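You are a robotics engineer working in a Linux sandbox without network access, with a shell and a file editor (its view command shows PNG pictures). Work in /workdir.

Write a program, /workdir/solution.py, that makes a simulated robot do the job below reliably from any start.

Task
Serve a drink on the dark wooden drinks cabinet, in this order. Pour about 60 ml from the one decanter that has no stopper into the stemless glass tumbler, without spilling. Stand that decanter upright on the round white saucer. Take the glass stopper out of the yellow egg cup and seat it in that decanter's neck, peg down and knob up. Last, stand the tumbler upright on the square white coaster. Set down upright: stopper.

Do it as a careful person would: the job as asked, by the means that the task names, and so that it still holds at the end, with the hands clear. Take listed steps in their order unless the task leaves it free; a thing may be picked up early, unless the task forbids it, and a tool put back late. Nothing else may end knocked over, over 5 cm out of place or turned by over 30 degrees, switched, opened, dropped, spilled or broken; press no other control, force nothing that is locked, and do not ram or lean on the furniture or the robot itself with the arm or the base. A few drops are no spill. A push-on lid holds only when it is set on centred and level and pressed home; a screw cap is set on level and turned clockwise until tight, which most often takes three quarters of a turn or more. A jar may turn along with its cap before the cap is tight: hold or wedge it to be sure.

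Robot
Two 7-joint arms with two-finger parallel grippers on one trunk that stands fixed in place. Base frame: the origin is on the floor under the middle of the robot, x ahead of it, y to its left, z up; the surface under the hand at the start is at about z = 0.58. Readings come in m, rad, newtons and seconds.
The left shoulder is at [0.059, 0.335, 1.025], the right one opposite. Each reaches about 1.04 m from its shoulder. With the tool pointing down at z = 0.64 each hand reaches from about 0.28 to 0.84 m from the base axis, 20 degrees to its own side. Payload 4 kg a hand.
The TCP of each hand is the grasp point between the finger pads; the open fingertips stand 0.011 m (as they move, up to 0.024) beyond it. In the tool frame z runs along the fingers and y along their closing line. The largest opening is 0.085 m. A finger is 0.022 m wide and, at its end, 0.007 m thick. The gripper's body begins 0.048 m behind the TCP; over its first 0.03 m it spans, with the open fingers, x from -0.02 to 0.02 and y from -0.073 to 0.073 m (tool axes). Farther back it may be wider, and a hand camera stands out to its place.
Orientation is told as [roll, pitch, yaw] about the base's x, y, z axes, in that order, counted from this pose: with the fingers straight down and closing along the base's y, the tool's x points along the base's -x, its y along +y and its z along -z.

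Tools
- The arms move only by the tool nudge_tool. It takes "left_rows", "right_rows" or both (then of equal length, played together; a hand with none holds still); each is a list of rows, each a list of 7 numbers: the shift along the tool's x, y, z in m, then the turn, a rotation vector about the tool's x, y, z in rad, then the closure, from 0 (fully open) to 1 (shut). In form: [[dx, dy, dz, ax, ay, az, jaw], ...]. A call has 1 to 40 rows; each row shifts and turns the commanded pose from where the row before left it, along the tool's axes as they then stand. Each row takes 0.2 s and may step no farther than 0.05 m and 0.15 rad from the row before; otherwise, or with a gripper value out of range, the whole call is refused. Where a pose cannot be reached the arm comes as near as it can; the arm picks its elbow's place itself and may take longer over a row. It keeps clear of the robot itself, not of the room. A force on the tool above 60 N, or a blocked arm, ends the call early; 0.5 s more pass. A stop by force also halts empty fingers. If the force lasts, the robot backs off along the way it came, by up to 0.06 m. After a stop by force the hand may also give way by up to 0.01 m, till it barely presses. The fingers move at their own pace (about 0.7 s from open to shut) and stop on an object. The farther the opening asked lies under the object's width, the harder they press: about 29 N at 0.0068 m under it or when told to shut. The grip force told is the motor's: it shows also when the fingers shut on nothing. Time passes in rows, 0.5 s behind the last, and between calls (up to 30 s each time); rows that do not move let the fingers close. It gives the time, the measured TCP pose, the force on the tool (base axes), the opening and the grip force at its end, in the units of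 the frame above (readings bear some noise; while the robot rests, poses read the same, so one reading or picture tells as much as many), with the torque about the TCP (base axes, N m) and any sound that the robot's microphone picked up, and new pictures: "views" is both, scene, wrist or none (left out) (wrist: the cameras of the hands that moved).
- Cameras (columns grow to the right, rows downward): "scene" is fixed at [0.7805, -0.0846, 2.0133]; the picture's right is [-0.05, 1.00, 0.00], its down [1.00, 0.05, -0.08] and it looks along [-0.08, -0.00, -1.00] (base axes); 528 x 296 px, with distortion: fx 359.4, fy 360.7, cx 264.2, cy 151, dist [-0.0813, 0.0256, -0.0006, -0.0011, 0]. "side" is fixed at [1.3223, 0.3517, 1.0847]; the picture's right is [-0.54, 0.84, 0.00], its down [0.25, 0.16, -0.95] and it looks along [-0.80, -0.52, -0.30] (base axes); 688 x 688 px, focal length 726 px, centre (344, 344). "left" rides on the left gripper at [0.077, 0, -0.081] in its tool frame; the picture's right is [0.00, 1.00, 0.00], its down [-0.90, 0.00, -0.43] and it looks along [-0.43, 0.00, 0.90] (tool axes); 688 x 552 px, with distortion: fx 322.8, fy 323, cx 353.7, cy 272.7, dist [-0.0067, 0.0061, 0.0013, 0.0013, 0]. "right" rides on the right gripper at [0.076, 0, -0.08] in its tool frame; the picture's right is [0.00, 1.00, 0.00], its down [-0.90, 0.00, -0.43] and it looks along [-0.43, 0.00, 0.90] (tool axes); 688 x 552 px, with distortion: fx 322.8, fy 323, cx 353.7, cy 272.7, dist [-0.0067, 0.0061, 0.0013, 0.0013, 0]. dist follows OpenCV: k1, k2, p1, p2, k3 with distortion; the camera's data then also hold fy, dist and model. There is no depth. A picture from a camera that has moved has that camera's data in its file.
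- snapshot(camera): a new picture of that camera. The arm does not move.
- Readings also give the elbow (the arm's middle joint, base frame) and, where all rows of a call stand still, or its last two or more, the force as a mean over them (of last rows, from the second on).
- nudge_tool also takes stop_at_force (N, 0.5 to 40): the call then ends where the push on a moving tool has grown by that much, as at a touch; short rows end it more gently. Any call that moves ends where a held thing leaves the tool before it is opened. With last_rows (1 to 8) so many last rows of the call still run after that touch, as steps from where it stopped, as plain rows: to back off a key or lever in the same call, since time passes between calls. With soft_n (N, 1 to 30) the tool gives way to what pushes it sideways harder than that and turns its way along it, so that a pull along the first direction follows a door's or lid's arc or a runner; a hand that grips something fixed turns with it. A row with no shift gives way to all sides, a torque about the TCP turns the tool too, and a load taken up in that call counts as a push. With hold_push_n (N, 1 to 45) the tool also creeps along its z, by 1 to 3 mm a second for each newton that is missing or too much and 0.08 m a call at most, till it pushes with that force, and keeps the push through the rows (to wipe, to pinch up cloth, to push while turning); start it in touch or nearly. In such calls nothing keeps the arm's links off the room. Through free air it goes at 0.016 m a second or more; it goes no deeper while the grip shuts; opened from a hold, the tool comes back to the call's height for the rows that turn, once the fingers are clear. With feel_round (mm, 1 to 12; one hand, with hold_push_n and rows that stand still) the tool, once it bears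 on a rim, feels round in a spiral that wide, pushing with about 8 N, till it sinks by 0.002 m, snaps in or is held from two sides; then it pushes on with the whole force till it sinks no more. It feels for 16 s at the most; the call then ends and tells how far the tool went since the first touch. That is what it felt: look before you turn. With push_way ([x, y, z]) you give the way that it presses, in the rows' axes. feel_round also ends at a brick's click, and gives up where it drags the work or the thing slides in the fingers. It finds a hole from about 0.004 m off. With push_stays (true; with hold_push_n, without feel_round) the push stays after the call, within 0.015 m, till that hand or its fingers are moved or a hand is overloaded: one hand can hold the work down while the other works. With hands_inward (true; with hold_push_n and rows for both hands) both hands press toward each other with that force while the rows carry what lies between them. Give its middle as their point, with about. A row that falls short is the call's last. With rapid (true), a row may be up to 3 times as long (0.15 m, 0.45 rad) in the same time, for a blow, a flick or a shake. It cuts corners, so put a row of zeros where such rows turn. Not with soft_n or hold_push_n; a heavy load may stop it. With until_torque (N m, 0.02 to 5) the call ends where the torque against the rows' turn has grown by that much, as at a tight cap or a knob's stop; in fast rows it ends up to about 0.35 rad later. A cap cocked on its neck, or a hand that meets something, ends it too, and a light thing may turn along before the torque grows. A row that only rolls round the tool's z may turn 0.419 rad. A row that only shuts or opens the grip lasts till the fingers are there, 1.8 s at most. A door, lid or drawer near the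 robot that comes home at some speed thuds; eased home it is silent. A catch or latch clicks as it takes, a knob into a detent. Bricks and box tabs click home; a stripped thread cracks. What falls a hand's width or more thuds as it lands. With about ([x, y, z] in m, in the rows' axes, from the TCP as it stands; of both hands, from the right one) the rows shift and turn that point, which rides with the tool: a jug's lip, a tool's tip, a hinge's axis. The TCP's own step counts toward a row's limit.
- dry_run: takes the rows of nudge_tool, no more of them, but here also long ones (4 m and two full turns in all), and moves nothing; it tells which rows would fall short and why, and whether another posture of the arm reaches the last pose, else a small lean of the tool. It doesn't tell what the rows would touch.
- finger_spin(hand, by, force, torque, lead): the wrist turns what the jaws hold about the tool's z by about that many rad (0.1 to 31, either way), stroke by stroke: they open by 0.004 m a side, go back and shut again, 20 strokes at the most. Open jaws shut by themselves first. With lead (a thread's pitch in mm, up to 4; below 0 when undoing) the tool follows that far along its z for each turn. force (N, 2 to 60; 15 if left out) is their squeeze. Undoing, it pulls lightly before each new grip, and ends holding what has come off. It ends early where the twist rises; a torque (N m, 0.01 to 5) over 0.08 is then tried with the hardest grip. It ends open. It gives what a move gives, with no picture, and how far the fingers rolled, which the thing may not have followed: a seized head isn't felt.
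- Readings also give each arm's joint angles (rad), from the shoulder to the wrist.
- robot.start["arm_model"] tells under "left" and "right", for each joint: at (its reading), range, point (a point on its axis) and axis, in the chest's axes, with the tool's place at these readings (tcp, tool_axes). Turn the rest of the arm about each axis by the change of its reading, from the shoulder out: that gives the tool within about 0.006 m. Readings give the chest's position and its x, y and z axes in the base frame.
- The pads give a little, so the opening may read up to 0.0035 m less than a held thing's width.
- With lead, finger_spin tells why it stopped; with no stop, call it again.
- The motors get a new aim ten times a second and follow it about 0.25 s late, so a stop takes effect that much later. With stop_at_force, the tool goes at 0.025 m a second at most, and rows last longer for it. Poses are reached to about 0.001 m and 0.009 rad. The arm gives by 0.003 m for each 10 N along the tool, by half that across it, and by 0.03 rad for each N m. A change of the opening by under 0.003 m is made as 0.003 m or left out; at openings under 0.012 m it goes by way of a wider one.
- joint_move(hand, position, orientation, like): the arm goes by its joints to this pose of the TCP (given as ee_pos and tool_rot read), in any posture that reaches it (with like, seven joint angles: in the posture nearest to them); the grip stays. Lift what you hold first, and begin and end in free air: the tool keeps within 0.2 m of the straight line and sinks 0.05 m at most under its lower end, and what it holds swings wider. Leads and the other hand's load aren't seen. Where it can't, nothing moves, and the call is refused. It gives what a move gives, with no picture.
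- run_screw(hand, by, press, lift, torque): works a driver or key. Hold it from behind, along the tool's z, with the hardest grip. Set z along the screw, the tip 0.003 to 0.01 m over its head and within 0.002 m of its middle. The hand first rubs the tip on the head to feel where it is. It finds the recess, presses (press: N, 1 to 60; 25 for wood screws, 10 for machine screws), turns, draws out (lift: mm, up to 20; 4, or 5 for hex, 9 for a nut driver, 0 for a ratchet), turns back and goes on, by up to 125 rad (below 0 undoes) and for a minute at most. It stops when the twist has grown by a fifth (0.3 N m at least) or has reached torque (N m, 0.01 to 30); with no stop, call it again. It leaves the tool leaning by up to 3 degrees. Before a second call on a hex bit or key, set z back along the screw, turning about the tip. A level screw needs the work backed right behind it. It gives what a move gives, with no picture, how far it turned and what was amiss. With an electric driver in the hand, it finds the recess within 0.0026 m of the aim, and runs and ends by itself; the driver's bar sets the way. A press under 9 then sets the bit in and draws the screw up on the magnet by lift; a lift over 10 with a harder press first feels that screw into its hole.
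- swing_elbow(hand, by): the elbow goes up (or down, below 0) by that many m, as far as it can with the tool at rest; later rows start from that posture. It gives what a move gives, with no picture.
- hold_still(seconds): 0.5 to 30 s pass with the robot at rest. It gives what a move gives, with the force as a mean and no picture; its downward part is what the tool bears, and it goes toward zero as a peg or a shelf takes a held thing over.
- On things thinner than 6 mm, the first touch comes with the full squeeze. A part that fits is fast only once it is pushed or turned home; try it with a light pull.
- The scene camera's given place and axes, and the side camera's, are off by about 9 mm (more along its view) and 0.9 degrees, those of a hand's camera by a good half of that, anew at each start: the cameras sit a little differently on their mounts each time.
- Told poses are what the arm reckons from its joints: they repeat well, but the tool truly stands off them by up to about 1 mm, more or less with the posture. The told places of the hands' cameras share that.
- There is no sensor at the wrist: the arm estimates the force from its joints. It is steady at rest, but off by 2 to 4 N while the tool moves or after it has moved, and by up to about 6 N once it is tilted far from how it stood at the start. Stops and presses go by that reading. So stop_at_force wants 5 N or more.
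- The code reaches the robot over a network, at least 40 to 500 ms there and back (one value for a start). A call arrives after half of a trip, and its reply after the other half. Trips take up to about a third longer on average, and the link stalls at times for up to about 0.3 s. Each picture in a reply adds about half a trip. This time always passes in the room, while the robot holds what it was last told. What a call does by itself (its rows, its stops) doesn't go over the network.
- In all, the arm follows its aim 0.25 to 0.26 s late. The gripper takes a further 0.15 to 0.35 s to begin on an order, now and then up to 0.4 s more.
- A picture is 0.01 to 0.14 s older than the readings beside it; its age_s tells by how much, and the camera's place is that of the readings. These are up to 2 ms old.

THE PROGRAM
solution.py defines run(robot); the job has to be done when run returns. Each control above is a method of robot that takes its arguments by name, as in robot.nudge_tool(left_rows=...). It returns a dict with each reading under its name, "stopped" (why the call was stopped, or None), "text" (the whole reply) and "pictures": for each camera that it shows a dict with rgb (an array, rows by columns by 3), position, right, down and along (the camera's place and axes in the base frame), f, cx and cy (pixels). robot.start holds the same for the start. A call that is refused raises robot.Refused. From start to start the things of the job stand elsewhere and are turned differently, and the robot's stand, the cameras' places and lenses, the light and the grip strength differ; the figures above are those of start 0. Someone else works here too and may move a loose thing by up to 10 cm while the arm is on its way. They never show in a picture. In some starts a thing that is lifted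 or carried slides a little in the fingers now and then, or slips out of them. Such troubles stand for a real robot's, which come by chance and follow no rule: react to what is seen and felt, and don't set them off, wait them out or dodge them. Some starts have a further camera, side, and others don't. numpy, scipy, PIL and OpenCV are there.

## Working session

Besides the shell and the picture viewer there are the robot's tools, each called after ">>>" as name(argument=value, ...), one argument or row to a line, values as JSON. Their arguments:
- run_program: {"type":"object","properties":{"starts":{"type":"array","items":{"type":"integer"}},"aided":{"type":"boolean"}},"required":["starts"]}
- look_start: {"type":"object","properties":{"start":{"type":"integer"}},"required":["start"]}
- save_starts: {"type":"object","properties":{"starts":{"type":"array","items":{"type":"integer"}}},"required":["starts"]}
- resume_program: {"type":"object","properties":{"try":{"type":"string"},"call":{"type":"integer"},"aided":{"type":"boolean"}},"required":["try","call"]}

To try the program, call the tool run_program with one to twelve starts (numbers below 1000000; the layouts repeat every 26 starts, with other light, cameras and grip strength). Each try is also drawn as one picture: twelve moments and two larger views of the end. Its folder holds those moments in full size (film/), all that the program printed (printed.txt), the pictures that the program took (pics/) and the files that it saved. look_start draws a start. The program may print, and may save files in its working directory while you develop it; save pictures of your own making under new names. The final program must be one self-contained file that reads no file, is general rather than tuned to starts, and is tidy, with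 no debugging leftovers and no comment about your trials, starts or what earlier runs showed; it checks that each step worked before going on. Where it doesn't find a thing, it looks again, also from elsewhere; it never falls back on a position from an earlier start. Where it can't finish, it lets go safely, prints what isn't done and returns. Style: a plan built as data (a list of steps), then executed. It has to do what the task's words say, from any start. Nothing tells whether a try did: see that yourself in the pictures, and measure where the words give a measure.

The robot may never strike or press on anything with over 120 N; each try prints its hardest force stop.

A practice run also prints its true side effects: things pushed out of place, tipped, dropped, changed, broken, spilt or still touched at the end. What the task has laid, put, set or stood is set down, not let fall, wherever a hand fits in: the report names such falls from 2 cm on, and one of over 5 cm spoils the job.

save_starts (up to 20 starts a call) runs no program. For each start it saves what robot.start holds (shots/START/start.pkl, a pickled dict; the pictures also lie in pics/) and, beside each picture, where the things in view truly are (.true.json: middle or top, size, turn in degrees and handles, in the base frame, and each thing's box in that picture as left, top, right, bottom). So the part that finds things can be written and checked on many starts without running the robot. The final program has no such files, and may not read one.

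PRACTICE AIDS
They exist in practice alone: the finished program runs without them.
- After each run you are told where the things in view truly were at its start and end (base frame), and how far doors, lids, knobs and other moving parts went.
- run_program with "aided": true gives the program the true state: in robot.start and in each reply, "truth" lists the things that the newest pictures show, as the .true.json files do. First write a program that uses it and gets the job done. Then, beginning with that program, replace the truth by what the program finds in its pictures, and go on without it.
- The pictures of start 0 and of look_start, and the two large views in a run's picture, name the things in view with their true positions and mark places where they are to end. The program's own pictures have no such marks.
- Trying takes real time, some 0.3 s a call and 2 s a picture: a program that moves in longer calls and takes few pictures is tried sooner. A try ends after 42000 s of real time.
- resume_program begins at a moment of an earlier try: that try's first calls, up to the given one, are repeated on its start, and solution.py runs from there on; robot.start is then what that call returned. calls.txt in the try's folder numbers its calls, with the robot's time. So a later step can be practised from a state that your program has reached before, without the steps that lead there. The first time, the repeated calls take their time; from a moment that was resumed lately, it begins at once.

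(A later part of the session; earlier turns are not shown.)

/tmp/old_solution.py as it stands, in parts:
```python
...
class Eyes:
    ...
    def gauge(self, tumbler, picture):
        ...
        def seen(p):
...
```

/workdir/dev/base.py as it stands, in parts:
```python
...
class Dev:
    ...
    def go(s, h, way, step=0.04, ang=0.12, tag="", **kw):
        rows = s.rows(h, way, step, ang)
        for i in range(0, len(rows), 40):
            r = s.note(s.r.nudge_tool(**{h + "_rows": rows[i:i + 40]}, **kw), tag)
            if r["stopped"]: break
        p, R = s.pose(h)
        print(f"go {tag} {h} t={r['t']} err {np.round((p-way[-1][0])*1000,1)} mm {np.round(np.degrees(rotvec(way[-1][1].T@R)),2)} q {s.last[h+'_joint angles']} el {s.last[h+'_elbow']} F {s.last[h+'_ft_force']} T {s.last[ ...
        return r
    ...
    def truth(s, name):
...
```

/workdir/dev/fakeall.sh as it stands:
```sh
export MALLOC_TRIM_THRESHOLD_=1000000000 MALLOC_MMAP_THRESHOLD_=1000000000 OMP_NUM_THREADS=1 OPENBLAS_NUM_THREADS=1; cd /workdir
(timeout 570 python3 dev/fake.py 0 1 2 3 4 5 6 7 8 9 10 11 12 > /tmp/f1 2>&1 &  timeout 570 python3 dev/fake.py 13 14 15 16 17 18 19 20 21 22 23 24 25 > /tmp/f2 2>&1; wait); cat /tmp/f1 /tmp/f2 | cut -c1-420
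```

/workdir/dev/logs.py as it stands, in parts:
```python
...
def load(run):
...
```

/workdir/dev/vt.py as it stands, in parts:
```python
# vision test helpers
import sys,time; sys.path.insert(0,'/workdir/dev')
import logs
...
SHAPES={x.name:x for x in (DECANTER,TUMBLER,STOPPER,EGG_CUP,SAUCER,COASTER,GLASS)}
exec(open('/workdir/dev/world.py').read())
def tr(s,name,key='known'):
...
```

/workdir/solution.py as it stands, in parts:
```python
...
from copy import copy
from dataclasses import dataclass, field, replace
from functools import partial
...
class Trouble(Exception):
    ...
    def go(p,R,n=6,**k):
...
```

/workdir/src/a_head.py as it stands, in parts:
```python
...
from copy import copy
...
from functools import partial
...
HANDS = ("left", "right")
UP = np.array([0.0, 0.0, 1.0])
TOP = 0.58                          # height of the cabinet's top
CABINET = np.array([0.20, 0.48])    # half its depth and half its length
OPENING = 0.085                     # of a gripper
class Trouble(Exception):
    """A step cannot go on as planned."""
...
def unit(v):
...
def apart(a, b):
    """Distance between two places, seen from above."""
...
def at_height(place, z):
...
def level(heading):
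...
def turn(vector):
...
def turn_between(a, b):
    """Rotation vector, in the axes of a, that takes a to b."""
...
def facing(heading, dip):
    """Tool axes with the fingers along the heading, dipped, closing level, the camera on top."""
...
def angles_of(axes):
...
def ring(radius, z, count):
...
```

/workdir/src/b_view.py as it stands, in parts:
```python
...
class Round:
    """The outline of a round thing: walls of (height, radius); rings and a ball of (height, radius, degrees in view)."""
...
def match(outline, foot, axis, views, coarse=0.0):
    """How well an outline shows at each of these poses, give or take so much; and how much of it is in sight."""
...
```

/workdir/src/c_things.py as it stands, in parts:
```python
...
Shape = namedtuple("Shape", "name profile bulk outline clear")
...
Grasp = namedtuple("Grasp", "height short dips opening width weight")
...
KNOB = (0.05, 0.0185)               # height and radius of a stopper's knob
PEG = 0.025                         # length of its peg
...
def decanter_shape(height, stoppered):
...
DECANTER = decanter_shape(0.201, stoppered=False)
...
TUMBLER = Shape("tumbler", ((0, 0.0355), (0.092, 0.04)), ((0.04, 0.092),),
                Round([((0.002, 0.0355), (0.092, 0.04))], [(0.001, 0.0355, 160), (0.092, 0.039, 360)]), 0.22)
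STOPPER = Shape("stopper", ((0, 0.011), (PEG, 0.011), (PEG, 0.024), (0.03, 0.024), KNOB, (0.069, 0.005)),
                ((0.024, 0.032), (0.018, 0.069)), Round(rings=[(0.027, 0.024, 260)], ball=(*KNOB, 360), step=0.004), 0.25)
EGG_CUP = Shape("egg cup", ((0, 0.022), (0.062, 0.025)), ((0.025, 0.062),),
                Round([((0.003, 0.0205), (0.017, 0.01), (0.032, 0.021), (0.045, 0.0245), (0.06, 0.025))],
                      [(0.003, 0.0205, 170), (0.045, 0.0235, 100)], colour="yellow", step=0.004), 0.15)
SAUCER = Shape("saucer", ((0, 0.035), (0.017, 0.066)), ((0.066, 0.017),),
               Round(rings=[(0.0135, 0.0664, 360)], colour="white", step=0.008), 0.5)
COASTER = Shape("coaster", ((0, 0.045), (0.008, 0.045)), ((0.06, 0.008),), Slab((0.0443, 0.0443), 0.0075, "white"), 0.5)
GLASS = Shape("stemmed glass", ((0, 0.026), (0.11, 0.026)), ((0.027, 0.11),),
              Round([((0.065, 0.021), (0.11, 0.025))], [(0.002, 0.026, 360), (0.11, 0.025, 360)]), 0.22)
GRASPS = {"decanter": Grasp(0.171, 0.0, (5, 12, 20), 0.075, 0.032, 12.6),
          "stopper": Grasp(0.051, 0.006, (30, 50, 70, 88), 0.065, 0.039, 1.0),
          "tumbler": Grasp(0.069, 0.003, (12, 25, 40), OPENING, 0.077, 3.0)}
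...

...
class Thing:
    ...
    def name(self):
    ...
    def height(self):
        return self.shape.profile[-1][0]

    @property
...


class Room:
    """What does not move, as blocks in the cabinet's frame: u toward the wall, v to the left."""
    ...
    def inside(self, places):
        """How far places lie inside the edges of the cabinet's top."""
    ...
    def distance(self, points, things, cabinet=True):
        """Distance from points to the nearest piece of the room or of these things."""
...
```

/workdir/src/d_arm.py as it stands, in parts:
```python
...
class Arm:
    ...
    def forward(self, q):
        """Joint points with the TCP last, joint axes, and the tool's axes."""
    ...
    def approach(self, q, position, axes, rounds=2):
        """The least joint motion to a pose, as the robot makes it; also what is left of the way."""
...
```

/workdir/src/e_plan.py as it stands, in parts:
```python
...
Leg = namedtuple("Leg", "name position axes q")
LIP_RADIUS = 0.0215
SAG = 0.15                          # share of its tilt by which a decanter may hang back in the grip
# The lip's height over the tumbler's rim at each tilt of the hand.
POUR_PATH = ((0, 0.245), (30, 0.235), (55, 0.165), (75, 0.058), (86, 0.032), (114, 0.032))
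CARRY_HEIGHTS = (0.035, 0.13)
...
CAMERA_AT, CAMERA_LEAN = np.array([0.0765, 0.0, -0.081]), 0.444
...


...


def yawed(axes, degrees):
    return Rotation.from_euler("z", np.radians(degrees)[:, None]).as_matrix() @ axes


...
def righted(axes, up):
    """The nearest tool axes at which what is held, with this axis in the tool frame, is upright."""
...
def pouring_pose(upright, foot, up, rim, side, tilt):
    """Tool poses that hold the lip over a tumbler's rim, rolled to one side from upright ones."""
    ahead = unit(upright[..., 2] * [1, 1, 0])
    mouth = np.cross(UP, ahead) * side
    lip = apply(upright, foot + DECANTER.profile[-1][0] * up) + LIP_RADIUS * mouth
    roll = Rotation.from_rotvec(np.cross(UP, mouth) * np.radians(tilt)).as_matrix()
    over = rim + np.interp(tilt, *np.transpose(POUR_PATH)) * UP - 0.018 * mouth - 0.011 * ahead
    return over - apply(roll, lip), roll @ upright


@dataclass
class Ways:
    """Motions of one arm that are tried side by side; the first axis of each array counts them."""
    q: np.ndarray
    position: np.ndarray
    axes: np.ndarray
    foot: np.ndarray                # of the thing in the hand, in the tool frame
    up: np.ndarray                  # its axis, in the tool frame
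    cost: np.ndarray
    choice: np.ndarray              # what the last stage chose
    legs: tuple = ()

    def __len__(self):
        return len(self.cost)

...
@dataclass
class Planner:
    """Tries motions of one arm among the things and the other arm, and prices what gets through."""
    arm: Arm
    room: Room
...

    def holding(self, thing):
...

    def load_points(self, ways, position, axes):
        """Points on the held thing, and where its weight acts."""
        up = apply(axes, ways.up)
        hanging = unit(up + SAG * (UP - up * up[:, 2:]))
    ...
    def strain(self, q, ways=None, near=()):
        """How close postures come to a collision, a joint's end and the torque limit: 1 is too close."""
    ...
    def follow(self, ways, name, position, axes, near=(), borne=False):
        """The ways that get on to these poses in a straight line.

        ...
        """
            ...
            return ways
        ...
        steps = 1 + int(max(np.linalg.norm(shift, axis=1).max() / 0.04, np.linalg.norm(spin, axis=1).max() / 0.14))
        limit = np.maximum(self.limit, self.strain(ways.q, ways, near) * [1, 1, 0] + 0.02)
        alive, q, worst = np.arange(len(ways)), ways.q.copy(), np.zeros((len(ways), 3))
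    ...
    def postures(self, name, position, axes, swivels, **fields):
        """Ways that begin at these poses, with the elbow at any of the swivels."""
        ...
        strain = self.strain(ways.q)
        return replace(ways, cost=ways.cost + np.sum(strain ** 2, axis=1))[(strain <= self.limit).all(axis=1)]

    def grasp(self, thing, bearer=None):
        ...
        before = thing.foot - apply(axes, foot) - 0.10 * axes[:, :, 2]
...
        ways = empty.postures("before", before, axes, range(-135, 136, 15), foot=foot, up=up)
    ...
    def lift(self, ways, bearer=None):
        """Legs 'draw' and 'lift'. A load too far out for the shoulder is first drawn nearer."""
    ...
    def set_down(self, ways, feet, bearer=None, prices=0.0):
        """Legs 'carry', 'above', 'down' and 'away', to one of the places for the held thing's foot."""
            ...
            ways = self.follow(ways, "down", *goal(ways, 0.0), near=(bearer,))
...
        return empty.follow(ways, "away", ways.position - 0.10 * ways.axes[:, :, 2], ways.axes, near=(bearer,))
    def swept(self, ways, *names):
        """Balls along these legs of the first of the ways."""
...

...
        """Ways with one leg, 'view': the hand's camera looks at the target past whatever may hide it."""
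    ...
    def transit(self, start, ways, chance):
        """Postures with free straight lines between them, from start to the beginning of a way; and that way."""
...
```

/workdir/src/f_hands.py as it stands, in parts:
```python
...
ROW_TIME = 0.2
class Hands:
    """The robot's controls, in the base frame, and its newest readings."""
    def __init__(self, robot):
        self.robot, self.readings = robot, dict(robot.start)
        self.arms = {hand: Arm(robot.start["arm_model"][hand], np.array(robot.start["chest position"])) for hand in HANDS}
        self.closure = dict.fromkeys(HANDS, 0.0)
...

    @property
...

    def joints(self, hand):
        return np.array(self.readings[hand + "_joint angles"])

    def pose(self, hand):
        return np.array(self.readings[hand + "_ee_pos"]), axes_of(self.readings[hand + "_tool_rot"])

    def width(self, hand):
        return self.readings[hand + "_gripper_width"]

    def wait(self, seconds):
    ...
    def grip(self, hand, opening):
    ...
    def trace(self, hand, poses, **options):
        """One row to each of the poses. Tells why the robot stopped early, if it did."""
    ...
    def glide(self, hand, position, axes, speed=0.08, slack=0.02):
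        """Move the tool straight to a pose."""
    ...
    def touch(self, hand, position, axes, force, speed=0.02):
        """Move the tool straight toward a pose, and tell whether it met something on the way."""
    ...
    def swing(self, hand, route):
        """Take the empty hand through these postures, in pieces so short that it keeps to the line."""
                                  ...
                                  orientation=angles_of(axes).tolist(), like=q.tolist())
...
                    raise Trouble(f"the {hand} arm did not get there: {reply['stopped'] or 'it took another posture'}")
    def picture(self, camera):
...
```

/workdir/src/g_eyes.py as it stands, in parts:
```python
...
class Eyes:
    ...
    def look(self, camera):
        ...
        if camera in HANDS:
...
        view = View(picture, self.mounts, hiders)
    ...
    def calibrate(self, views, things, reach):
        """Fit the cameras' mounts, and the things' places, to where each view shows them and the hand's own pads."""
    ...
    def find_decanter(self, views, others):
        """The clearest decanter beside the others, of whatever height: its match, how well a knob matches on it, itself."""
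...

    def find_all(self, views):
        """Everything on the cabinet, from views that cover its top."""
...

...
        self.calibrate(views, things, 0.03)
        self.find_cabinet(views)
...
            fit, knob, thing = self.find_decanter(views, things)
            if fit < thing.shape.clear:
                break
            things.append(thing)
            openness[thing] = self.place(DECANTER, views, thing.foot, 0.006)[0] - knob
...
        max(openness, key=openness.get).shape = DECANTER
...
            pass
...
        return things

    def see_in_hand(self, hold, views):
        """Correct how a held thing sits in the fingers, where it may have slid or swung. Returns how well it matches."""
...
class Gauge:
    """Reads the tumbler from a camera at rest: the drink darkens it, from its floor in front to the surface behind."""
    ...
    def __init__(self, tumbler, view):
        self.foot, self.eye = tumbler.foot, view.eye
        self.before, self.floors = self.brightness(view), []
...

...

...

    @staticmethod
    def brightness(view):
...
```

```bash
cd /workdir && cat > src/h_job.py <<'E'


# ------------------------------------------------------------------------------------ the job

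NOBODY = (np.array([[-5.0, 0.0, 0.0]]), np.zeros(1))        # balls of an arm that is out of the way
DETOUR = 3.5                                                # price of setting a thing down on the way
ATTEMPTS = 8                                                # at each step
STRAY = 0.11                                                # how far somebody else may move a thing
# Views of each hand over the cabinet: how far to its own side it looks, the camera's dips and its rolls.
SURVEY = ((0.32, (40, 50, 60), (0,)), (0.12, (55, 65), (180, 90, -90)), (-0.1, (35, 45, 55), (0, 180)), (0.24, (60, 70), (90, -90)))
# Where a peg is tried, one place after the other, about the place where its hole was seen.
PROBES = np.vstack([np.zeros(3), ring(0.002, 0, 6), ring(0.0038, 0, 12)])
FIRST_TILT, LAST_TILT = 78, POUR_PATH[-1][0]                # between these the drink begins to run


@dataclass
class Hold:
    hand: str
    thing: Thing
    foot: np.ndarray                # in the tool frame
    up: np.ndarray
    width: float
    bearer: Thing                   # what it was taken from
    lifted: bool = False


class Option(namedtuple("Option", "hand ways bearer")):
    """The ways in which one hand can move a thing onto a bearer (None for the cabinet)."""

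    @property
    def cost(self):
        return self.ways.cost.min(initial=np.inf)


def cheapest(options):
    return min(options, key=lambda option: option.cost)


def other(hand):
    return HANDS[hand == "left"]


def joined(*balls):
    return tuple(np.concatenate(part) for part in zip(*balls))


def keep_out(place, radius, height):
    """A stand-in for whatever may stand about a place."""
    return Thing(Shape("unknown", (), ((radius, height),), None, 0), place)


class Job:
    def __init__(self, robot):
        self.hands = Hands(robot)
        self.eyes = Eyes(self.hands)
        self.chance = np.random.default_rng(0)
        self.room, self.things = None, []
        self.hold, self.lost, self.setbacks = None, None, 0
        self.tilt, self.poured = 0.0, 0.0

    # ---- what is known

    def thing(self, name):
        return next(t for t in self.things if t.name == name)

    def standing(self, things=None):
        return [t for t in things or self.things if not (self.hold and t is self.hold.thing)]

    def bearers(self, thing):
        """The things that are made to bear this one."""
        return [t for t in self.standing() if t.name in SEATS and SEATS[t.name].rider == thing.name]

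    def bearer_of(self, thing):
        """The thing that this one stands on, or None for the cabinet."""
        return next((t for t in self.bearers(thing) if np.linalg.norm(t.seat - thing.foot) < 0.035), None)

    def planner(self, hand, others=NOBODY, things=None):
        """A planner for a hand as if it were empty. Plans that are yet to be begun keep something in reserve."""
        return Planner(self.hands.arms[hand], self.room, self.standing(things), others,
                       1.04 if self.hold or self.setbacks > 1 else 0.94, self.hands.width(hand))

    def loaded(self, hand):
        """A planner for a hand as it is."""
        planner = self.planner(hand)
        return planner.holding(self.hold.thing) if self.hold and self.hold.hand == hand else planner

    def present(self, hand):
        """The one way that consists of staying as the arm is."""
        q, (position, axes) = self.hands.joints(hand), self.hands.pose(hand)
        held = (self.hold.foot, self.hold.up) if self.hold and self.hold.hand == hand else (UP, UP)
        arrays = [np.array([a]) for a in (q, position, axes, *held, 0.0, 0.0)]
        return Ways(*arrays, legs=(Leg("now", arrays[1], arrays[2], arrays[0]),))

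    def body(self, hand):
        now = self.present(hand)
        return self.loaded(hand).body(now.q, now)

    def shaken(self, ways):
        """The ways with their costs blurred, more after each setback, so that a new attempt goes differently."""
        return replace(ways, cost=ways.cost + self.chance.uniform(0, 0.5 * self.setbacks, len(ways)))

    def free_spots(self, thing, count):
        """Open places on the cabinet that both arms get to best, and a price for each."""
        radius = thing.shape.bulk[0][0]
        spots = self.room.spots(0.03, radius + 0.025)
        gap = self.room.distance(spots + 0.004 * UP, [t for t in self.standing() if t is not thing], cabinet=False) - radius
        reach = np.sort([np.linalg.norm((spots - arm.shoulder)[:, :2], axis=1) for arm in self.hands.arms.values()], axis=0)
        prices = 10 * np.maximum(reach[1] - 0.78, 0) + 8 * np.abs(reach[0] - 0.68) + 25 * np.maximum(0.06 - gap, 0)
        prices += self.chance.uniform(0, 0.2 + 0.3 * self.setbacks, len(spots))
        chosen = []
        for i in np.argsort(prices):
            if gap[i] > 0.02 and len(chosen) < count and all(apart(spots[i], spots[j]) > 0.055 for j in chosen):
                chosen.append(i)
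        return spots[chosen].reshape(-1, 3), prices[chosen] - min(prices[chosen], default=0)

    # ---- moving an empty hand

    def travel(self, hand, ways):
        """Take an empty hand to the first leg of the best of these ways that it can get to; returns that way."""
        planner, start = self.planner(hand, self.body(other(hand))), self.hands.joints(hand)
        ways = ways[planner.strain(ways.legs[0].q)[:, 0] <= 1.05]
        if not len(ways):
            raise Trouble(f"there is no room for the {hand} hand")
        route, way = planner.transit(start, self.shaken(ways).best(24), self.chance)
        self.hands.swing(hand, route)
        return way

    def park(self, hand, clear_of=NOBODY):
        """Raise an empty hand near its own shoulder."""
        planner = self.planner(hand, joined(self.body(other(hand)), clear_of))
        side = 1 if hand == "left" else -1
        places = list(product((-30, 0, 30, 60), (0.4, 0.5), (0.0, 0.15)))
        position = np.array([planner.arm.shoulder + far * level(side * a) + z * UP for a, far, z in places])
        axes = np.array([facing(side * a, 60) for a, _, _ in places])
        self.travel(hand, planner.postures("park", position, axes, (-30, 0, 30)))

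    def watch(self, hand, target, subjects, clear_of=NOBODY, unlike=(), **sights):
        """Put an empty hand where it sees a place, crosswise to other eyes and clear of the other arm. Tells if it could."""
        views = self.planner(hand, joined(self.body(other(hand)), clear_of)).views(target, subjects, **sights)
        if not len(views):
            self.park(hand, clear_of)
            return False
        sight = unit((camera_place(views.position, views.axes) - target) * [1, 1, 0])
        views.cost = views.cost + sum(1.5 * (sight @ unit((eye - target) * [1, 1, 0])) ** 2 for eye in unlike)
        self.travel(hand, views)
        return True

    # ---- looking

    def look(self, *cameras):
        self.hands.wait(0.5)
        return [self.eyes.look(camera) for camera in cameras]

    def survey(self):
        """Find the cabinet, then look along it with both hands and find what stands on it."""
        views = self.look("scene", *HANDS * (self.setbacks > 0))
        self.room = self.eyes.find_cabinet(views)
        self.things = [keep_out(self.room.place(0, v), 0.2, 0.26) for v in np.arange(-0.4, 0.41, 0.1)]
        for hand, side in zip(HANDS, (1, -1)):
            self.park(other(hand))
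            for along, dips, rolls in SURVEY:
                u, v = (-0.08, side * along) + self.chance.uniform(-0.06, 0.06, 2) * (self.setbacks > 0)
                if self.watch(hand, self.room.place(u, v), self.things, dips=dips, distances=(0.48, 0.56), rolls=rolls):
                    views += self.look(hand)
        self.things = self.eyes.find_all(views)
        self.room = self.eyes.room

    def locate(self, thing, views, reach):
        """The best match of a thing, on one of its bearers or on the cabinet within reach of its last place."""
        beside = [t for t in self.standing() if t is not thing and t.foot[2] < TOP + 0.003]
        found = [self.eyes.place(thing.shape, views, bearer.seat, 0.018) for bearer in self.bearers(thing)]
        found.append(self.eyes.place(thing.shape, views, at_height(thing.foot, TOP), reach, beside))
        return max(found, key=lambda match_and_foot: match_and_foot[0])

    def confirm(self, thing, views):
        """Make sure that the views show a thing in its place rather than elsewhere; returns where they show its foot."""
        fit, foot = self.eyes.place(thing.shape, views, thing.foot, 0.009)
        rival, elsewhere = self.locate(thing, views, STRAY)
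        if fit < 0.5 * thing.shape.clear or (rival > fit + 0.02 * (1 + self.setbacks) and apart(elsewhere, thing.foot) > 0.02):
            self.lost = thing
            raise Trouble(f"the {thing.name} is not to be seen in its place")
        return self.eyes.place(NECK, views, foot, 0.006)[1] if thing.shape is DECANTER else foot

    def correct(self, thing, views):
        """Confirm a thing and put its place right; returns by how much."""
        shift = self.confirm(thing, views) - thing.foot
        if np.linalg.norm(shift) > 0.014:
            self.lost = thing
            raise Trouble(f"the {thing.name} is off its place")
        thing.foot = thing.foot + shift
        return shift

    def seek(self, lost):
        """Look from several sides for a lost thing, and for what stood under and on it."""
        pile = sorted((t for t in self.standing() if apart(t.foot, lost.foot) < 0.035), key=lambda t: t.foot[2])
        free = [hand for hand in HANDS if not (self.hold and self.hold.hand == hand)]
        for hand in free:
            now = self.present(hand)
            if len(self.planner(hand, self.body(other(hand))).follow(now, "rise", now.position + 0.15 * UP, now.axes)):
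                self.hands.glide(hand, now.position[0] + 0.15 * UP, now.axes[0])
        views, unknown = [], keep_out(pile[-1].foot, STRAY + lost.shape.bulk[0][0], pile[-1].height)
        self.things.append(unknown)
        try:
            for hand in (free * 4)[:4]:
                if self.watch(hand, at_height(lost.foot, TOP + 0.04), (*pile, unknown), unlike=[view.eye for view in views],
                              dips=(45, 55, 65), distances=(0.44, 0.52)):
                    views += self.look(hand)
        finally:
            self.things.remove(unknown)
        views += self.look("scene")
        for thing in pile:
            for reach in (STRAY + 0.02, 2 * CABINET[1]):
                fit, foot = self.locate(thing, views, reach)
                if fit > thing.shape.clear:
                    thing.foot = foot
                    break
            else:
                raise Trouble(f"the {thing.name} is not to be found")
        self.lost = None

    # ---- taking and setting down

    def fetching(self, thing, things):
        """For each hand that may take or has the thing: a planner that holds it, and the ways up to having it lifted."""
        if self.hold and self.hold.thing is thing:
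            planner, now = self.planner(self.hold.hand, things=things).holding(thing), self.present(self.hold.hand)
            return [(self.hold.hand, planner, now if self.hold.lifted else planner.lift(now, self.hold.bearer))]
        bearer, planners = self.bearer_of(thing), [self.planner(hand, things=things) for hand in HANDS]
        return [(hand, planner.holding(thing),
                 planner.holding(thing).lift(self.shaken(planner.grasp(thing, bearer)).best(250), bearer))
                for hand, planner in zip(HANDS, planners)]

    def delivery(self, thing, things, bearer, places=None, prices=0.0):
        """The best option to set a thing on a bearer, or on one of some places of the cabinet."""
        places = np.array([bearer.seat]) if bearer else places
        return cheapest(Option(hand, planner.set_down(ways.best(60), places, bearer, prices), bearer)
                        for hand, planner, ways in self.fetching(thing, things))

    def imagined(self, thing, spot):
        """A thing as if it stood on a spot, and all things with it."""
        moved = Thing(thing.shape, spot)
        return moved, [moved if t is thing else t for t in self.things]

    def take(self, hand, thing, way):
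        """Grasp a thing as this way begins."""
        grasp, bearer = GRASPS[thing.name], self.bearer_of(thing)
        position, axes = way.leg("grasp").position[0], way.leg("grasp").axes[0]
        self.park(hand)
        watched = self.watch(other(hand), thing.foot + 0.6 * thing.height * UP, (thing, bearer),
                             self.planner(hand).swept(way, "before", "grasp"), [camera_place(position, axes)])
        cameras = HANDS if watched else (hand,)
        self.hands.grip(hand, grasp.opening)
        self.travel(hand, way)
        try:
            position = position + self.correct(thing, self.look(*cameras))
            self.hands.glide(hand, position - 0.05 * axes[:, 2], axes)
            position = position + self.correct(thing, self.look(*cameras))
            self.hands.glide(hand, position - 0.045 * axes[:, 2], axes)
            met = self.hands.touch(hand, position, axes, force=10)
            if not met:
                self.hands.grip(hand, 0.0)
            if met or abs(self.hands.width(hand) - grasp.width) > 0.006:
                self.lost = thing
                raise Trouble(f"the {thing.name} did not come between the fingers")
        except Trouble:
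            self.hands.grip(hand, grasp.opening)
            self.hands.glide(hand, position - 0.10 * axes[:, 2], axes)
            raise
        position, axes = self.hands.pose(hand)
        foot = (thing.foot - position) @ axes * [1, 0, 1]
        self.hold = Hold(hand, thing, foot, UP @ axes, self.hands.width(hand), bearer)

    def let_go(self):
        """Open the fingers and draw them back."""
        hold, self.hold = self.hold, None
        self.hands.grip(hold.hand, GRASPS[hold.thing.name].opening)
        position, axes = self.hands.pose(hold.hand)
        self.hands.glide(hold.hand, position - 0.10 * axes[:, 2], axes, speed=0.05)

    def check_hold(self):
        """Make sure that what was taken is still between the fingers."""
        hold = self.hold
        if hold and self.hands.width(hold.hand) < hold.width - 0.008:
            position, axes = self.hands.pose(hold.hand)
            hold.thing.foot, self.lost = at_height(position + axes @ hold.foot, TOP), hold.thing
            self.let_go()
            raise Trouble(f"the {hold.thing.name} slipped out of the fingers")

    def carry(self, way, *names):
        """Move the held thing along these legs of a way."""
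        hold = self.hold
        for leg in way.legs:
            position, axes = self.hands.pose(hold.hand)
            off = np.linalg.norm(leg.position[0] - position) + 0.2 * np.linalg.norm(turn_between(axes, leg.axes[0]))
            if leg.name in names and off > 0.003:
                self.hands.glide(hold.hand, leg.position[0], leg.axes[0], speed=0.025 if leg.name == "draw" else 0.07)
                self.check_hold()
                hold.lifted = hold.lifted or leg.name != "draw"

    def over(self, place):
        """The tool's pose at which the held thing is upright with its foot at a place."""
        axes = righted(self.hands.pose(self.hold.hand)[1], self.hold.up)
        return place - axes @ self.hold.foot, axes

    def lower(self, place, force):
        """Lower the held thing toward a place until it is borne, and tell how far above that place this is."""
        hand, (position, axes) = self.hold.hand, self.over(place)
        heights = [np.inf]
        while len(heights) < 5 and self.hands.touch(hand, position - 0.012 * UP, axes, force, speed=0.008):
            heights.append(self.hands.pose(hand)[0][2] - position[2])
            if heights[-1] < 0.006 or heights[-2] - heights[-1] < 0.002:
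                break
        self.check_hold()
        return self.hands.pose(hand)[0][2] - position[2]

    def land(self, place, bearer):
        """Bring the held thing to rest on a place just below it. A peg is tried, lightly, until it finds its hole."""
        pegged = bearer is not None and bearer.shape is DECANTER
        for offset in PROBES if pegged else PROBES[:1]:
            height = self.lower(place + offset, force=3 if pegged else 6)
            if -0.009 < height < (0.008 if pegged else 0.02):
                return place + offset
            self.hands.glide(self.hold.hand, *self.over(place + offset + (max(height, 0) + 0.007) * UP), speed=0.02)
            if not 0 < height < PEG - 0.005:
                break
        self.hands.glide(self.hold.hand, *self.over(place + 0.05 * UP), speed=0.04)
        self.lost = bearer
        raise Trouble(f"the {self.hold.thing.name} did not come to rest where it should")

    def put(self, way, bearer):
        """Set the held thing down as a way has it, on a bearer or on the cabinet."""
        hand, thing = self.hold.hand, self.hold.thing
        planner, down = self.loaded(hand), way.leg("down")
        place = down.position[0] + down.axes[0] @ way.foot[0]
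        watched = self.watch(other(hand), place + (0.02 + 0.3 * thing.height) * UP, (bearer,),
                             planner.swept(way, *(leg.name for leg in way.legs)), [camera_place(down.position[0], down.axes[0])],
                             hiders=self.planner(hand).swept(way, "above", "down"), **CLOSE_LOOK if thing.shape is STOPPER else {})
        cameras = HANDS if watched else (hand, "scene")
        if bearer and watched:
            place = place + self.correct(bearer, self.look(other(hand)))
        self.carry(way, "draw", "lift", "carry", "above")
        for _ in range(2):
            self.hands.glide(hand, *self.over(place + CARRY_HEIGHTS[0] * UP), speed=0.05)
            views = self.look(*cameras)
            if bearer and (bearer.shape is DECANTER or not watched):
                place = place + self.correct(bearer, views)
            elif bearer:
                self.confirm(bearer, views)
            self.eyes.see_in_hand(self.hold, views)
        self.hands.glide(hand, *self.over(place + 0.03 * UP), speed=0.02)
        thing.foot = self.land(place, bearer)
        self.let_go()
        self.correct(thing, self.look(*cameras))

    def move(self, thing, choose):
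        """Take a thing, unless it is in hand, and set it down; choose gives the option to go by."""
        for holding in (bool(self.hold), True)[bool(self.hold):]:
            option = choose()
            if not len(option.ways):
                if holding and not self.hold.lifted:
                    self.let_go()
                raise Trouble(f"there is no way to move the {thing.name}")
            if holding:
                self.put(option.ways.best(1), option.bearer)
            else:
                self.take(option.hand, thing, option.ways.best(1))

    def aside(self, thing):
        """The best option to get a held thing out of the hand."""
        if thing.shape is STOPPER:
            return self.delivery(thing, self.things, self.thing("egg cup"))
        return self.delivery(thing, self.things, None, *self.free_spots(thing, 6))

    def free_hands(self):
        if self.hold and self.hold.lifted:
            self.move(self.hold.thing, partial(self.aside, self.hold.thing))
        elif self.hold:
            self.let_go()

    def toward(self, thing, bearer):
        """The best option to bring a thing onto a bearer, or else to where it can be taken anew for that."""
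        direct = self.delivery(thing, self.things, bearer)
        if thing.shape is STOPPER:
            return direct if len(direct.ways) or not self.hold else self.aside(thing)
        if direct.cost < DETOUR + 1.5:
            return direct
        spots, prices = self.free_spots(thing, 5)
        prices = prices + DETOUR + [self.delivery(*self.imagined(thing, spot), bearer).cost for spot in spots]
        return cheapest([direct, self.delivery(thing, self.things, None, spots, prices)])

    def stand(self, thing, on):
        """Stand a thing on another one, and do it again while it is seen to be off the middle."""
        thing, bearer = self.thing(thing), self.thing(on)
        if self.hold and self.hold.thing is not thing:
            self.free_hands()
        for slack in (0.010, 0.010, 0.014, 0.018, None):
            if not self.hold and self.bearer_of(thing) is bearer and apart(thing.foot, bearer.foot) < (slack or 0.02):
                return
            if slack:
                self.move(thing, partial(self.toward, thing, bearer))
        raise Trouble(f"the {thing.name} does not stand on the {bearer.name}")

    # ---- pouring

    @staticmethod
    def gauging(planner, way, tumbler):
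        """What the other hand has to keep clear of while this way of pouring is gone, and how it sees the level."""
        return planner.swept(way, "over", "tilt", "pour"), dict(
            target=tumbler.foot + 0.03 * UP, subjects=(tumbler,), hiders=planner.swept(way, "pour"), **LEVEL_LOOK)

    def pouring(self, tumbler, things):
        """The best option to pour into a tumbler, with the other hand watching, and to set the decanter down."""
        decanter, saucer, options = self.thing("decanter"), self.thing("saucer"), []
        for hand, planner, ways in self.fetching(decanter, things):
            ways = planner.pour(ways.best(80), tumbler)
            prices, untried = np.full(len(ways), np.inf), np.ones(len(ways), bool)
            for _ in range(8):
                if not untried.any() or ways.cost[untried].min() > (ways.cost + prices).min():
                    break
                first = np.flatnonzero(untried)[np.argmin(ways.cost[untried])]
                clear_of, sights = self.gauging(planner, ways[[first]], tumbler)
                alike = (ways.choice == ways.choice[first]).all(axis=1)
                prices[alike] = self.planner(other(hand), clear_of, things).views(**sights).cost.min(initial=np.inf)
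                untried &= ~alike
            ways = replace(ways, cost=ways.cost + prices)[np.isfinite(prices)].best(60)
            spots, prices = self.free_spots(decanter, 4)
            options += [Option(hand, planner.set_down(ways, np.array([saucer.seat]), saucer), saucer),
                        Option(hand, planner.set_down(ways.best(20), spots, None, prices + DETOUR + 0.5), None)]
        return cheapest(options)

    def make_room(self, cost):
        """Move the tumbler to where the pouring costs much less than this, if there is such a place. Tells if it did."""
        tumbler = self.thing("tumbler")
        spots, prices = self.free_spots(tumbler, 6)
        prices = prices + DETOUR + [self.pouring(*self.imagined(tumbler, spot)).cost for spot in spots]
        choose = partial(self.delivery, tumbler, self.things, None, spots, prices)
        if choose().cost >= cost:
            return False
        self.move(tumbler, choose)
        return True

    def ready_to_pour(self, decanter, tumbler):
        """Get the decanter into a hand that can pour from it; returns the way to go on."""
        if self.hold and self.hold.thing is not decanter:
            self.free_hands()
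        option = self.pouring(tumbler, self.things)
        if not self.hold and option.cost > DETOUR + 4 + self.setbacks and self.make_room(option.cost):
            option = self.pouring(tumbler, self.things)
        if not self.hold and len(option.ways):
            self.take(option.hand, decanter, option.ways.best(1))
            option = self.pouring(tumbler, self.things)
        if not len(option.ways):
            self.move(decanter, partial(self.aside, decanter))
            raise Trouble("there was no way to pour from where the things stood")
        return option.ways.best(1)

    def pour(self, ml):
        """Pour from the open decanter into the tumbler."""
        if self.poured > ml - 5:
            return
        tumbler = self.thing("tumbler")
        way = self.ready_to_pour(self.thing("decanter"), tumbler)
        hand, watcher, planner = self.hold.hand, other(self.hold.hand), self.loaded(self.hold.hand)
        legs = ("now", "draw", "lift", "rise", "over")
        if self.watch(watcher, tumbler.foot + 0.05 * UP, (tumbler,), planner.swept(way, *legs),
                      hiders=planner.swept(way, *legs), dips=(45, 55, 65)):
            self.correct(tumbler, self.look(watcher))
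        self.carry(way, *legs)
        clear_of, sights = self.gauging(planner, way, tumbler)
        if not self.watch(watcher, clear_of=clear_of, **sights):
            raise Trouble("the free hand cannot watch the tumbler")
        upright, tilted = way.leg("over").axes[0], way.leg("pour").axes[0]
        side = -np.sign(np.cross(upright @ way.up[0], tilted @ way.up[0]) @ upright[:, 2])
        tip = partial(self.tip, partial(pouring_pose, upright, self.hold.foot, self.hold.up, tumbler.foot + tumbler.height * UP, side))
        try:
            for tilt, speed in ((0, 12), (55, 12), (FIRST_TILT, 8)):
                tip(tilt, speed)
                views = self.look(watcher)
                self.confirm(tumbler, views)
            self.meter(tip, Gauge(tumbler, views[0]), watcher, ml)
        finally:
            if self.hold:
                tip(min(self.tilt, 55), 12)
                tip(0, 12)

    def tip(self, pose_at, tilt, speed):
        """Tip the decanter over the tumbler to a tilt, at so many degrees a second."""
        count = min(40, 1 + int(abs(tilt - self.tilt) / (speed * ROW_TIME)))
        shares = (1 - np.cos(np.linspace(0, np.pi, count + 1)[1:])) / 2
        stopped = self.hands.trace(self.hold.hand, [pose_at(t) for t in self.tilt + shares * (tilt - self.tilt)])
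        self.tilt = tilt
        self.check_hold()
        if stopped:
            raise Trouble(f"the pouring hand was stopped: {stopped}")

    def meter(self, tip, gauge, watcher, ml):
        """Tip on for a thin stream until the level is about to reach the mark; let it settle, and top it up if need be."""
        while True:
            flow = 0.0
            while self.poured + 1.5 * flow < ml - 1:
                if self.tilt >= LAST_TILT:
                    raise Trouble("too little drink is seen to come")
                wanted, before, since = np.clip((ml - self.poured) / 7, 1.5, 4.5), self.poured, self.hands.time
                step = np.clip(0.1 * flow + 0.2 * (wanted - flow), -0.6, 0.9)
                tip(self.tilt + step, abs(step) / (3.5 * ROW_TIME) + 0.01)
                self.read(gauge, watcher)
                flow += 0.5 * ((self.poured - before) / (self.hands.time - since) - flow)
            running = self.tilt
            tip(running - 7, 15)
            self.hands.wait(3.5)
            self.read(gauge, watcher)
            if self.poured > ml - 5:
                return
            tip(running - 1.5, 4)

    def read(self, gauge, watcher):
        view = self.eyes.look(watcher)
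        if not gauge.in_place(view):
            self.lost = self.thing("tumbler")
            raise Trouble("the tumbler has gone from under the lip")
        self.poured = gauge.read(view) or self.poured

    # ---- the course of the job

    def finish(self):
        """Take the hands away."""
        for hand in HANDS:
            self.park(hand)

    def accomplish(self, step):
        """Do a step, anew after each setback. Tells if it was done."""
        for self.setbacks in range(ATTEMPTS):
            try:
                self.check_hold()
                if self.lost:
                    self.seek(self.lost)
                step.action(self, **step.arguments)
                return True
            except Trouble as trouble:
                print(f"{step.text}: {trouble}")
        return False

    def stand_down(self):
        """Lower what is held straight down until something bears it, and let go."""
        if self.hold:
            position, axes = self.hands.pose(self.hold.hand)
            if self.lower(at_height(position + axes @ self.hold.foot, TOP), force=6) < np.inf:
                self.let_go()

    def give_up(self):
        """Leave everything as safely as may be."""
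        for measure in (self.free_hands, self.stand_down, self.finish)[:3 * bool(self.room)]:
            try:
                measure()
            except Trouble as trouble:
                print(trouble)


Step = namedtuple("Step", "text action arguments")
PLAN = [
    Step("find the things on the cabinet", Job.survey, {}),
    Step("pour about 60 ml into the tumbler", Job.pour, dict(ml=60)),
    Step("stand the decanter on the saucer", Job.stand, dict(thing="decanter", on="saucer")),
    Step("seat the stopper in the decanter", Job.stand, dict(thing="stopper", on="decanter")),
    Step("stand the tumbler on the coaster", Job.stand, dict(thing="tumbler", on="coaster")),
    Step("take the hands clear", Job.finish, {}),
]


def run(robot):
    job = Job(robot)
    for number, step in enumerate(PLAN):
        if not job.accomplish(step):
            job.give_up()
            print("not done:", "; ".join(step.text for step in PLAN[number:]))
            return
    print(f"done, with about {job.poured:.0f} ml in the tumbler")
E
python3 - <<'E'
import re
def sub(f,a,b,n=1):
    s=open(f).read(); assert a in s,(f,a); open(f,'w').write(s.replace(a,b) if n==0 else s.replace(a,b,n))
f='/workdir/src/c_things.py'
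sub(f,'''# How high the foot of one thing stands over the foot of the thing that bears it.
SEATS = {"saucer": 0.0065, "coaster": 0.008, "egg cup": 0.037, "decanter": 0.176}''','''SEATS = {"saucer": Seat("decanter", 0.0065), "coaster": Seat("tumbler", 0.008),
         "egg cup": Seat("stopper", 0.037), "decanter": Seat("stopper", 0.176)}''')
sub(f,'''KNOB = (0.05''','''# What a thing is made to bear, and how high that stands with its foot over the bearer's foot.
Seat = namedtuple("Seat", "rider height")
KNOB = (0.05''')
sub(f,'''TUMBLER = Shape''','''NECK = DECANTER._replace(outline=Round([DECANTER.profile[-3:]], [(0.2, 0.021, 360)], step=0.004))
TUMBLER = Shape''')
sub(f,'''        return self.shape.profile[-1][0]
''','''        return self.shape.profile[-1][0]

    @property
    def seat(self):
        return self.foot + SEATS[self.name].height * UP
''')
f='/workdir/src/e_plan.py'
sub(f,'''class Planner:
    """Tries motions of one arm among the things and the other arm, and prices what gets through."""

    def __init__(self, arm, room, things, other_arm, held=None, opening=OPENING):
        self.arm, self.room, self.things, self.other_arm = arm, room, things, other_arm
        self.held, self.opening = held, opening

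    def holding(self, thing):
        return Planner(self.arm, self.room, [t for t in self.things if t is not thing], self.other_arm,
                       thing, GRASPS[thing.name].width)
''','''@dataclass
class Planner:
    """Tries motions of one arm among the things and the other arm, and prices what gets through."""
    arm: Arm
    room: Room
    things: list
    other_arm: tuple                # middles and radii of balls
    limit: float                    # of the strain
    opening: float
    held: Thing = None

    def holding(self, thing):
        return replace(self, things=[t for t in self.things if t is not thing], opening=GRASPS[thing.name].width, held=thing)
''')
sub(f,'limit = np.maximum(1, self.strain','limit = np.maximum(self.limit, self.strain')
sub(f,'[(strain <= 1).all(axis=1)]','[(strain <= self.limit).all(axis=1)]')
sub(f,'empty = Planner(self.arm, self.room, self.things, self.other_arm, opening=grasp.opening)','empty = replace(self, opening=grasp.opening)')
sub(f,'empty = Planner(self.arm, self.room, self.things, self.other_arm, opening=GRASPS[self.held.name].opening)','empty = replace(self, opening=GRASPS[self.held.name].opening, held=None)')
sub(f,'def views(self, target, dips, distances, subjects=(), hiders=None, rolls=(0, 90, -90, 180)):','def views(self, target, subjects, hiders=None, dips=(35, 45, 55), distances=(0.3, 0.38, 0.46), rolls=(0, 90, -90, 180)):')
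sub(f,'''

def yawed(''','''CLOSE_LOOK = dict(dips=(20, 30, 40), distances=(0.24, 0.3, 0.38))
LEVEL_LOOK = dict(dips=(18, 24, 30), distances=(0.28, 0.34, 0.42))


def camera_place(position, axes):
    return position + axes @ CAMERA_AT


def yawed(''')
sub(f,'(75, 0.058), (86, 0.036), (114, 0.036))','(75, 0.058), (86, 0.032), (114, 0.032))')
sub(f,'* UP - 0.010 * (mouth + ahead)','* UP - 0.018 * mouth - 0.011 * ahead')
f='/workdir/src/f_hands.py'
sub(f,'''    def joints(self, hand):''','''    @property
    def time(self):
        return self.readings["t"]

    def joints(self, hand):''')
sub(f,'''                if reply["stopped"] or np.abs(self.joints(hand) - q).max() > 0.15:''','''                meant, reached = self.arms[hand].forward(np.array([q, self.joints(hand)]))[0]
                if reply["stopped"] or np.abs(reached - meant).max() > 0.035:''')
f='/workdir/src/g_eyes.py'
sub(f,'''            position, axes = self.hands.pose(camera)
            picture["position"] = position + axes @ CAMERA_AT''','''            picture["position"] = camera_place(*self.hands.pose(camera))''')
s=open(f).read(); a=s.index('    def find_all('); b=s.index('    def see_in_hand')
s=s[:a]+'''    def find_all(self, views):
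        """Everything on the cabinet, from views that cover its top."""
        def find(shape, about=None, reach=CABINET[1] + 0.05, needed=True):
            fit, foot = self.place(shape, views, self.room.place(0, 0) if about is None else about, reach,
                                   things if about is None else ())
            if fit > shape.clear:
                things.append(Thing(shape, foot))
            elif needed:
                raise Trouble(f"the {shape.name} is not to be seen")
            return fit > shape.clear

        things, openness = [], {}
        for shape in (EGG_CUP, SAUCER, COASTER):
            find(shape._replace(clear=0.5 * shape.clear))
            things[-1].shape = shape
        self.calibrate(views, things, 0.03)
        self.find_cabinet(views)
        while len(openness) < 6:
            fit, knob, thing = self.find_decanter(views, things)
            if fit < thing.shape.clear:
                break
            things.append(thing)
            openness[thing] = self.place(DECANTER, views, thing.foot, 0.006)[0] - knob
        best, second = sorted([0, 0, *openness.values()], reverse=True)[:2]
        if best < second + 0.07:
            raise Trouble("it does not show which decanter has no stopper")
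        max(openness, key=openness.get).shape = DECANTER
        find(STOPPER, things[0].seat, 0.012)
        find(TUMBLER)
        while len(things) < 20 and find(GLASS, needed=False):
            pass
        self.calibrate(views, things[1:], 0.008)
        things[0].foot = at_height(next(t for t in things if t.shape is STOPPER).foot, TOP)
        return things

'''+s[b:]
s=s.replace('''        self.before, self.floors = self.brightness(view), []
''','''        self.before, self.floors = self.brightness(view), []
        self.outline = self.outline_in(view)

    def outline_in(self, view):
        return match(TUMBLER.outline, self.foot[None], UP, [view], 0.003)[0][0]

    def in_place(self, view):
        return self.outline_in(view) > 0.5 * self.outline - 0.02
''')
open(f,'w').write(s)
sub('/workdir/src/a_head.py','from dataclasses import dataclass, field, replace','from dataclasses import dataclass, replace')
E
cat > dev/world.py <<'E'
# truth -> Room and Things (needs the program's names in scope)
def truth_world(T, start=None):
    names={'sherry decanter':DECANTER,'tumbler':TUMBLER,'sherry decanter stopper':STOPPER,'marble coaster':COASTER,'sherry glass':GLASS}
    things=[]
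    for t in T:
        if t['name'] in names: things.append(Thing(names[t['name']],at_height(t['centre'],t['foot_top_z'][0])))
        if t['name']=='saucer': things.append(Thing(SAUCER,at_height(t['top'],TOP)))
    st=[t for t in T if t['name']=='sherry decanter stopper'][0]
    yaw=[t for t in T if t['name']=='sherry glass'][0]['yaw']
    room=Room(at_height(st['centre'],0)-(-0.11*level(yaw)+0.23*level(yaw+90)),yaw)
    things+=[Thing(EGG_CUP,at_height(st['centre'],TOP)),Thing(decanter_shape(0.211,True),room.place(0.08,-0.21)),Thing(decanter_shape(0.181,True),room.place(0.08,-0.37))]
    return room,things
E
cat > dev/fake.py <<'E'
# kinematic stand-in robot with perfect eyes, for the job logic. args: layouts; env MOVE=seed moves one thing on the way
import sys, os, glob, time, builtins, numpy as np
sys.path.insert(0,'/workdir/dev'); import truth
for _f in sorted(glob.glob('/workdir/src/[a-h]_*.py')): exec(compile(open(_f).read(),_f,'exec'))
exec(open('/workdir/dev/world.py').read())
class Fake:
    class Refused(Exception): pass
    def __init__(s,i,seed):
        s.start,T=truth.load(i); s.room,s.things=truth_world(T); s.rng=np.random.default_rng([i,seed])
        s.arms={h:Arm(s.start['arm_model'][h],np.array(s.start['chest position'])) for h in HANDS}
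        s.q={h:np.array(s.start[h+'_joint angles']) for h in HANDS}; s.w=dict.fromkeys(HANDS,0.085); s.held=None; s.n=0
        s.victim=s.get(s.rng.choice(['decanter','tumbler','saucer','coaster'])) if seed else None
    def get(s,name): return next(t for t in s.things if t.name==name)
    def reply(s,stopped=None):
        r=dict(stopped=stopped,t=s.n); s.n+=1
        for h in HANDS:
            p,R=s.arms[h].pose(s.q[h]); r.update({h+'_ee_pos':p,h+'_tool_rot':angles_of(R),h+'_joint angles':s.q[h],h+'_gripper_width':s.w[h],h+'_ft_force':0,h+'_grip_force':0})
            v=s.victim
            if v and apart(p,v.foot)<0.11 and p[2]<TOP+0.3 and not (s.held and s.held[1] is v):
                for _ in range(200):
                    f=v.foot+s.rng.uniform(0.04,0.1)*level(s.rng.uniform(0,360)); r0=v.shape.bulk[0][0]
                    if s.room.inside(f)>r0+0.01 and apart(f,p)>0.1 and s.room.distance(f[None]+0.004*UP,[t for t in s.things if t is not v],cabinet=False)[0]>r0+0.015:
                        print('MOVED',v.name); v.foot=f; break
                s.victim=None
        return r
    def hold_still(s,seconds): return s.reply()
    def joint_move(s,hand,position,orientation,like): s.q[hand]=np.array(like); return s.reply()
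    def nudge_tool(s,left_rows=None,right_rows=None,stop_at_force=None):
        h='left' if left_rows else 'right'; rows=left_rows or right_rows; assert len(rows)<=40
        p,R=s.arms[h].pose(s.q[h])
        for r in rows:
            assert np.linalg.norm(r[:3])<=0.05 and np.linalg.norm(r[3:6])<=0.15,r
            p=p+R@r[:3]; R=R@turn(r[3:6]); s.q[h]=s.arms[h].approach(s.q[h][None],p[None],R[None],4)[0][0]
            if s.held and s.held[0]==h:
                t=s.held[1]; t.foot=p+R@s.held[2]
                z=max([TOP]+[b.seat[2] for b in s.things if b.name in SEATS and SEATS[b.name].rider==t.name and apart(b.foot,t.foot)<0.02])
                if stop_at_force and t.foot[2]<z+0.002: t.foot[2]=z; return s.reply('touch')
            if r[6]==1 and not s.held:
                for t in s.things:
                    if t.name in GRASPS and apart(t.foot,p)<0.015 and abs(t.foot[2]+GRASPS[t.name].height-p[2])<0.015: s.held=(h,t,(t.foot-p)@R); s.w[h]=GRASPS[t.name].width
            elif r[6]<1:
                if s.held and s.held[0]==h: s.held=None
                s.w[h]=0.085*(1-r[6])
        return s.reply()
class Sight:
    def __init__(s,eye): s.eye=eye
class Eyes:
    def __init__(s,hands): s.hands=hands; s.f=hands.robot; s.room=s.f.room
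    def look(s,c): return Sight(camera_place(*s.hands.pose(c)) if c in HANDS else 2*UP)
    def find_cabinet(s,views): return s.room
    def find_all(s,views): print('views',len(views)); return [Thing(t.shape,t.foot.copy()) for t in s.f.things]
    def place(s,shape,views,about,reach,others=()):
        f=s.f.get(shape.name).foot
        return (1.0,f.copy()) if apart(f,about)<reach+0.005 and abs(f[2]-about[2])<0.004 else (0.0,about)
    def see_in_hand(s,*a): pass
def meter(self,tip,g,w,ml): tip(105,10); self.poured=60
Job.meter=meter; Gauge=lambda *a:None
def spy(name,say):
    old=getattr(Job,name)
    def f(self,*a,**k):
        r=old(self,*a,**k); t=say(self,r,*a)
        if t: print(t)
        return r
    setattr(Job,name,f)
spy('take',lambda j,r,hand,thing,way:f'{hand[0].upper()}:{thing.name[:3]} {way.cost[0]:.1f}')
spy('put',lambda j,r,way,b:f'>{b.name[:3] if b else "cab"}')
spy('watch',lambda j,r,*a:None if r else 'NOWATCH')
for i in [int(a) for a in sys.argv[1:]] or range(26):
    out=[]; print=lambda *a:out.append(' '.join(map(str,a)))
    f=Fake(i,int(os.environ.get('MOVE',0))); t=time.time(); run(f)
    print=builtins.print
    print(i,f.n,round(time.time()-t),' '.join(o if ': ' not in o or o.startswith('not') else '['+o.split(': ',1)[1][:48]+']' for o in out if not o.startswith('done')),flush=True)
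E
rm dev/truth_eyes.py; bash dev/fakeall.sh
```

```text
0 127 8 views 9 NOWATCH R:dec 4.3 >sau R:sto 2.2 >dec L:tum 0.3 >coa
1 127 9 views 9 R:dec 4.7 >sau L:sto 0.5 >dec L:tum 1.3 >coa
2 113 7 views 9 NOWATCH L:dec 2.8 >sau R:sto 2.8 NOWATCH >dec L:tum 0.3 NOWATCH >coa
3 148 36 views 9 NOWATCH L:dec 7.9 >cab NOWATCH R:dec 0.4 >sau L:sto 0.6 NOWATCH >dec L:tum 0.3 >coa
4 121 8 views 9 NOWATCH L:dec 1.9 >sau NOWATCH L:sto 0.9 >dec L:tum 0.3 >coa
5 125 10 views 9 NOWATCH L:dec 5.1 >sau L:sto 0.5 >dec L:tum 0.3 >coa
6 121 8 views 9 R:dec 5.2 NOWATCH NOWATCH >sau R:sto 0.6 NOWATCH >dec R:tum 0.3 >coa
7 172 29 views 9 R:tum 14.2 >cab L:dec 8.5 >cab R:dec 0.7 NOWATCH >sau L:sto 0.6 NOWATCH >dec L:tum 0.9 >coa
8 145 37 views 9 L:dec 8.3 >cab NOWATCH R:dec 0.5 >sau R:sto 0.5 NOWATCH >dec L:tum 3.0 >coa
9 117 8 views 9 NOWATCH R:dec 7.0 NOWATCH >sau R:sto 0.5 >dec R:tum 0.3 NOWATCH >coa
10 113 8 views 9 NOWATCH R:dec 4.5 NOWATCH >sau R:sto 0.5 NOWATCH >dec L:tum 0.3 >coa
11 127 8 views 9 R:dec 6.2 NOWATCH >sau L:sto 0.5 NOWATCH >dec L:tum 1.5 >coa
12 124 8 views 9 NOWATCH L:dec 1.7 >sau L:sto 0.6 >dec R:tum 1.6 >coa
13 130 10 views 9 R:dec 3.4 >sau R:sto 0.5 >dec L:tum 0.3 >coa
14 115 21 views 9 NOWATCH L:dec 7.1 NOWATCH >sau L:sto 0.5 >dec [there is no way to move the tumbler] [there is no way to move the tumbler] NOWATCH L:tum 2.4 >coa
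15 130 10 views 9 NOWATCH R:dec 5.5 >sau R:sto 0.5 >dec L:tum 0.2 >coa
16 117 9 views 9 NOWATCH R:dec 4.1 NOWATCH >sau R:sto 0.5 >dec L:tum 0.4 >coa
17 119 9 views 9 R:dec 3.8 >sau R:sto 1.0 >dec L:tum 0.2 >coa
18 119 7 views 9 NOWATCH L:dec 6.6 NOWATCH >sau L:sto 2.1 >dec R:tum 0.5 >coa
19 148 27 views 9 R:tum 10.6 >cab L:dec 5.5 NOWATCH >sau R:sto 0.6 >dec L:tum 0.4 >coa
20 129 8 views 9 NOWATCH R:dec 4.1 >sau L:sto 0.6 NOWATCH >dec L:tum 1.0 >coa
21 121 8 views 9 L:dec 4.1 >sau L:sto 0.5 >dec L:tum 0.7 >coa
22 148 30 views 9 NOWATCH L:dec 10.0 >cab NOWATCH R:dec 0.4 >sau L:sto 0.5 >dec L:tum 0.6 >coa
23 119 8 views 9 R:dec 6.4 >sau R:sto 1.5 NOWATCH >dec R:tum 1.4 NOWATCH >coa
24 126 8 views 9 R:dec 5.6 >sau L:sto 0.7 NOWATCH >dec L:tum 0.3 >coa
25 119 8 views 9 NOWATCH L:dec 2.2 >sau R:sto 0.8 NOWATCH >dec R:tum 0.3 >coa
```

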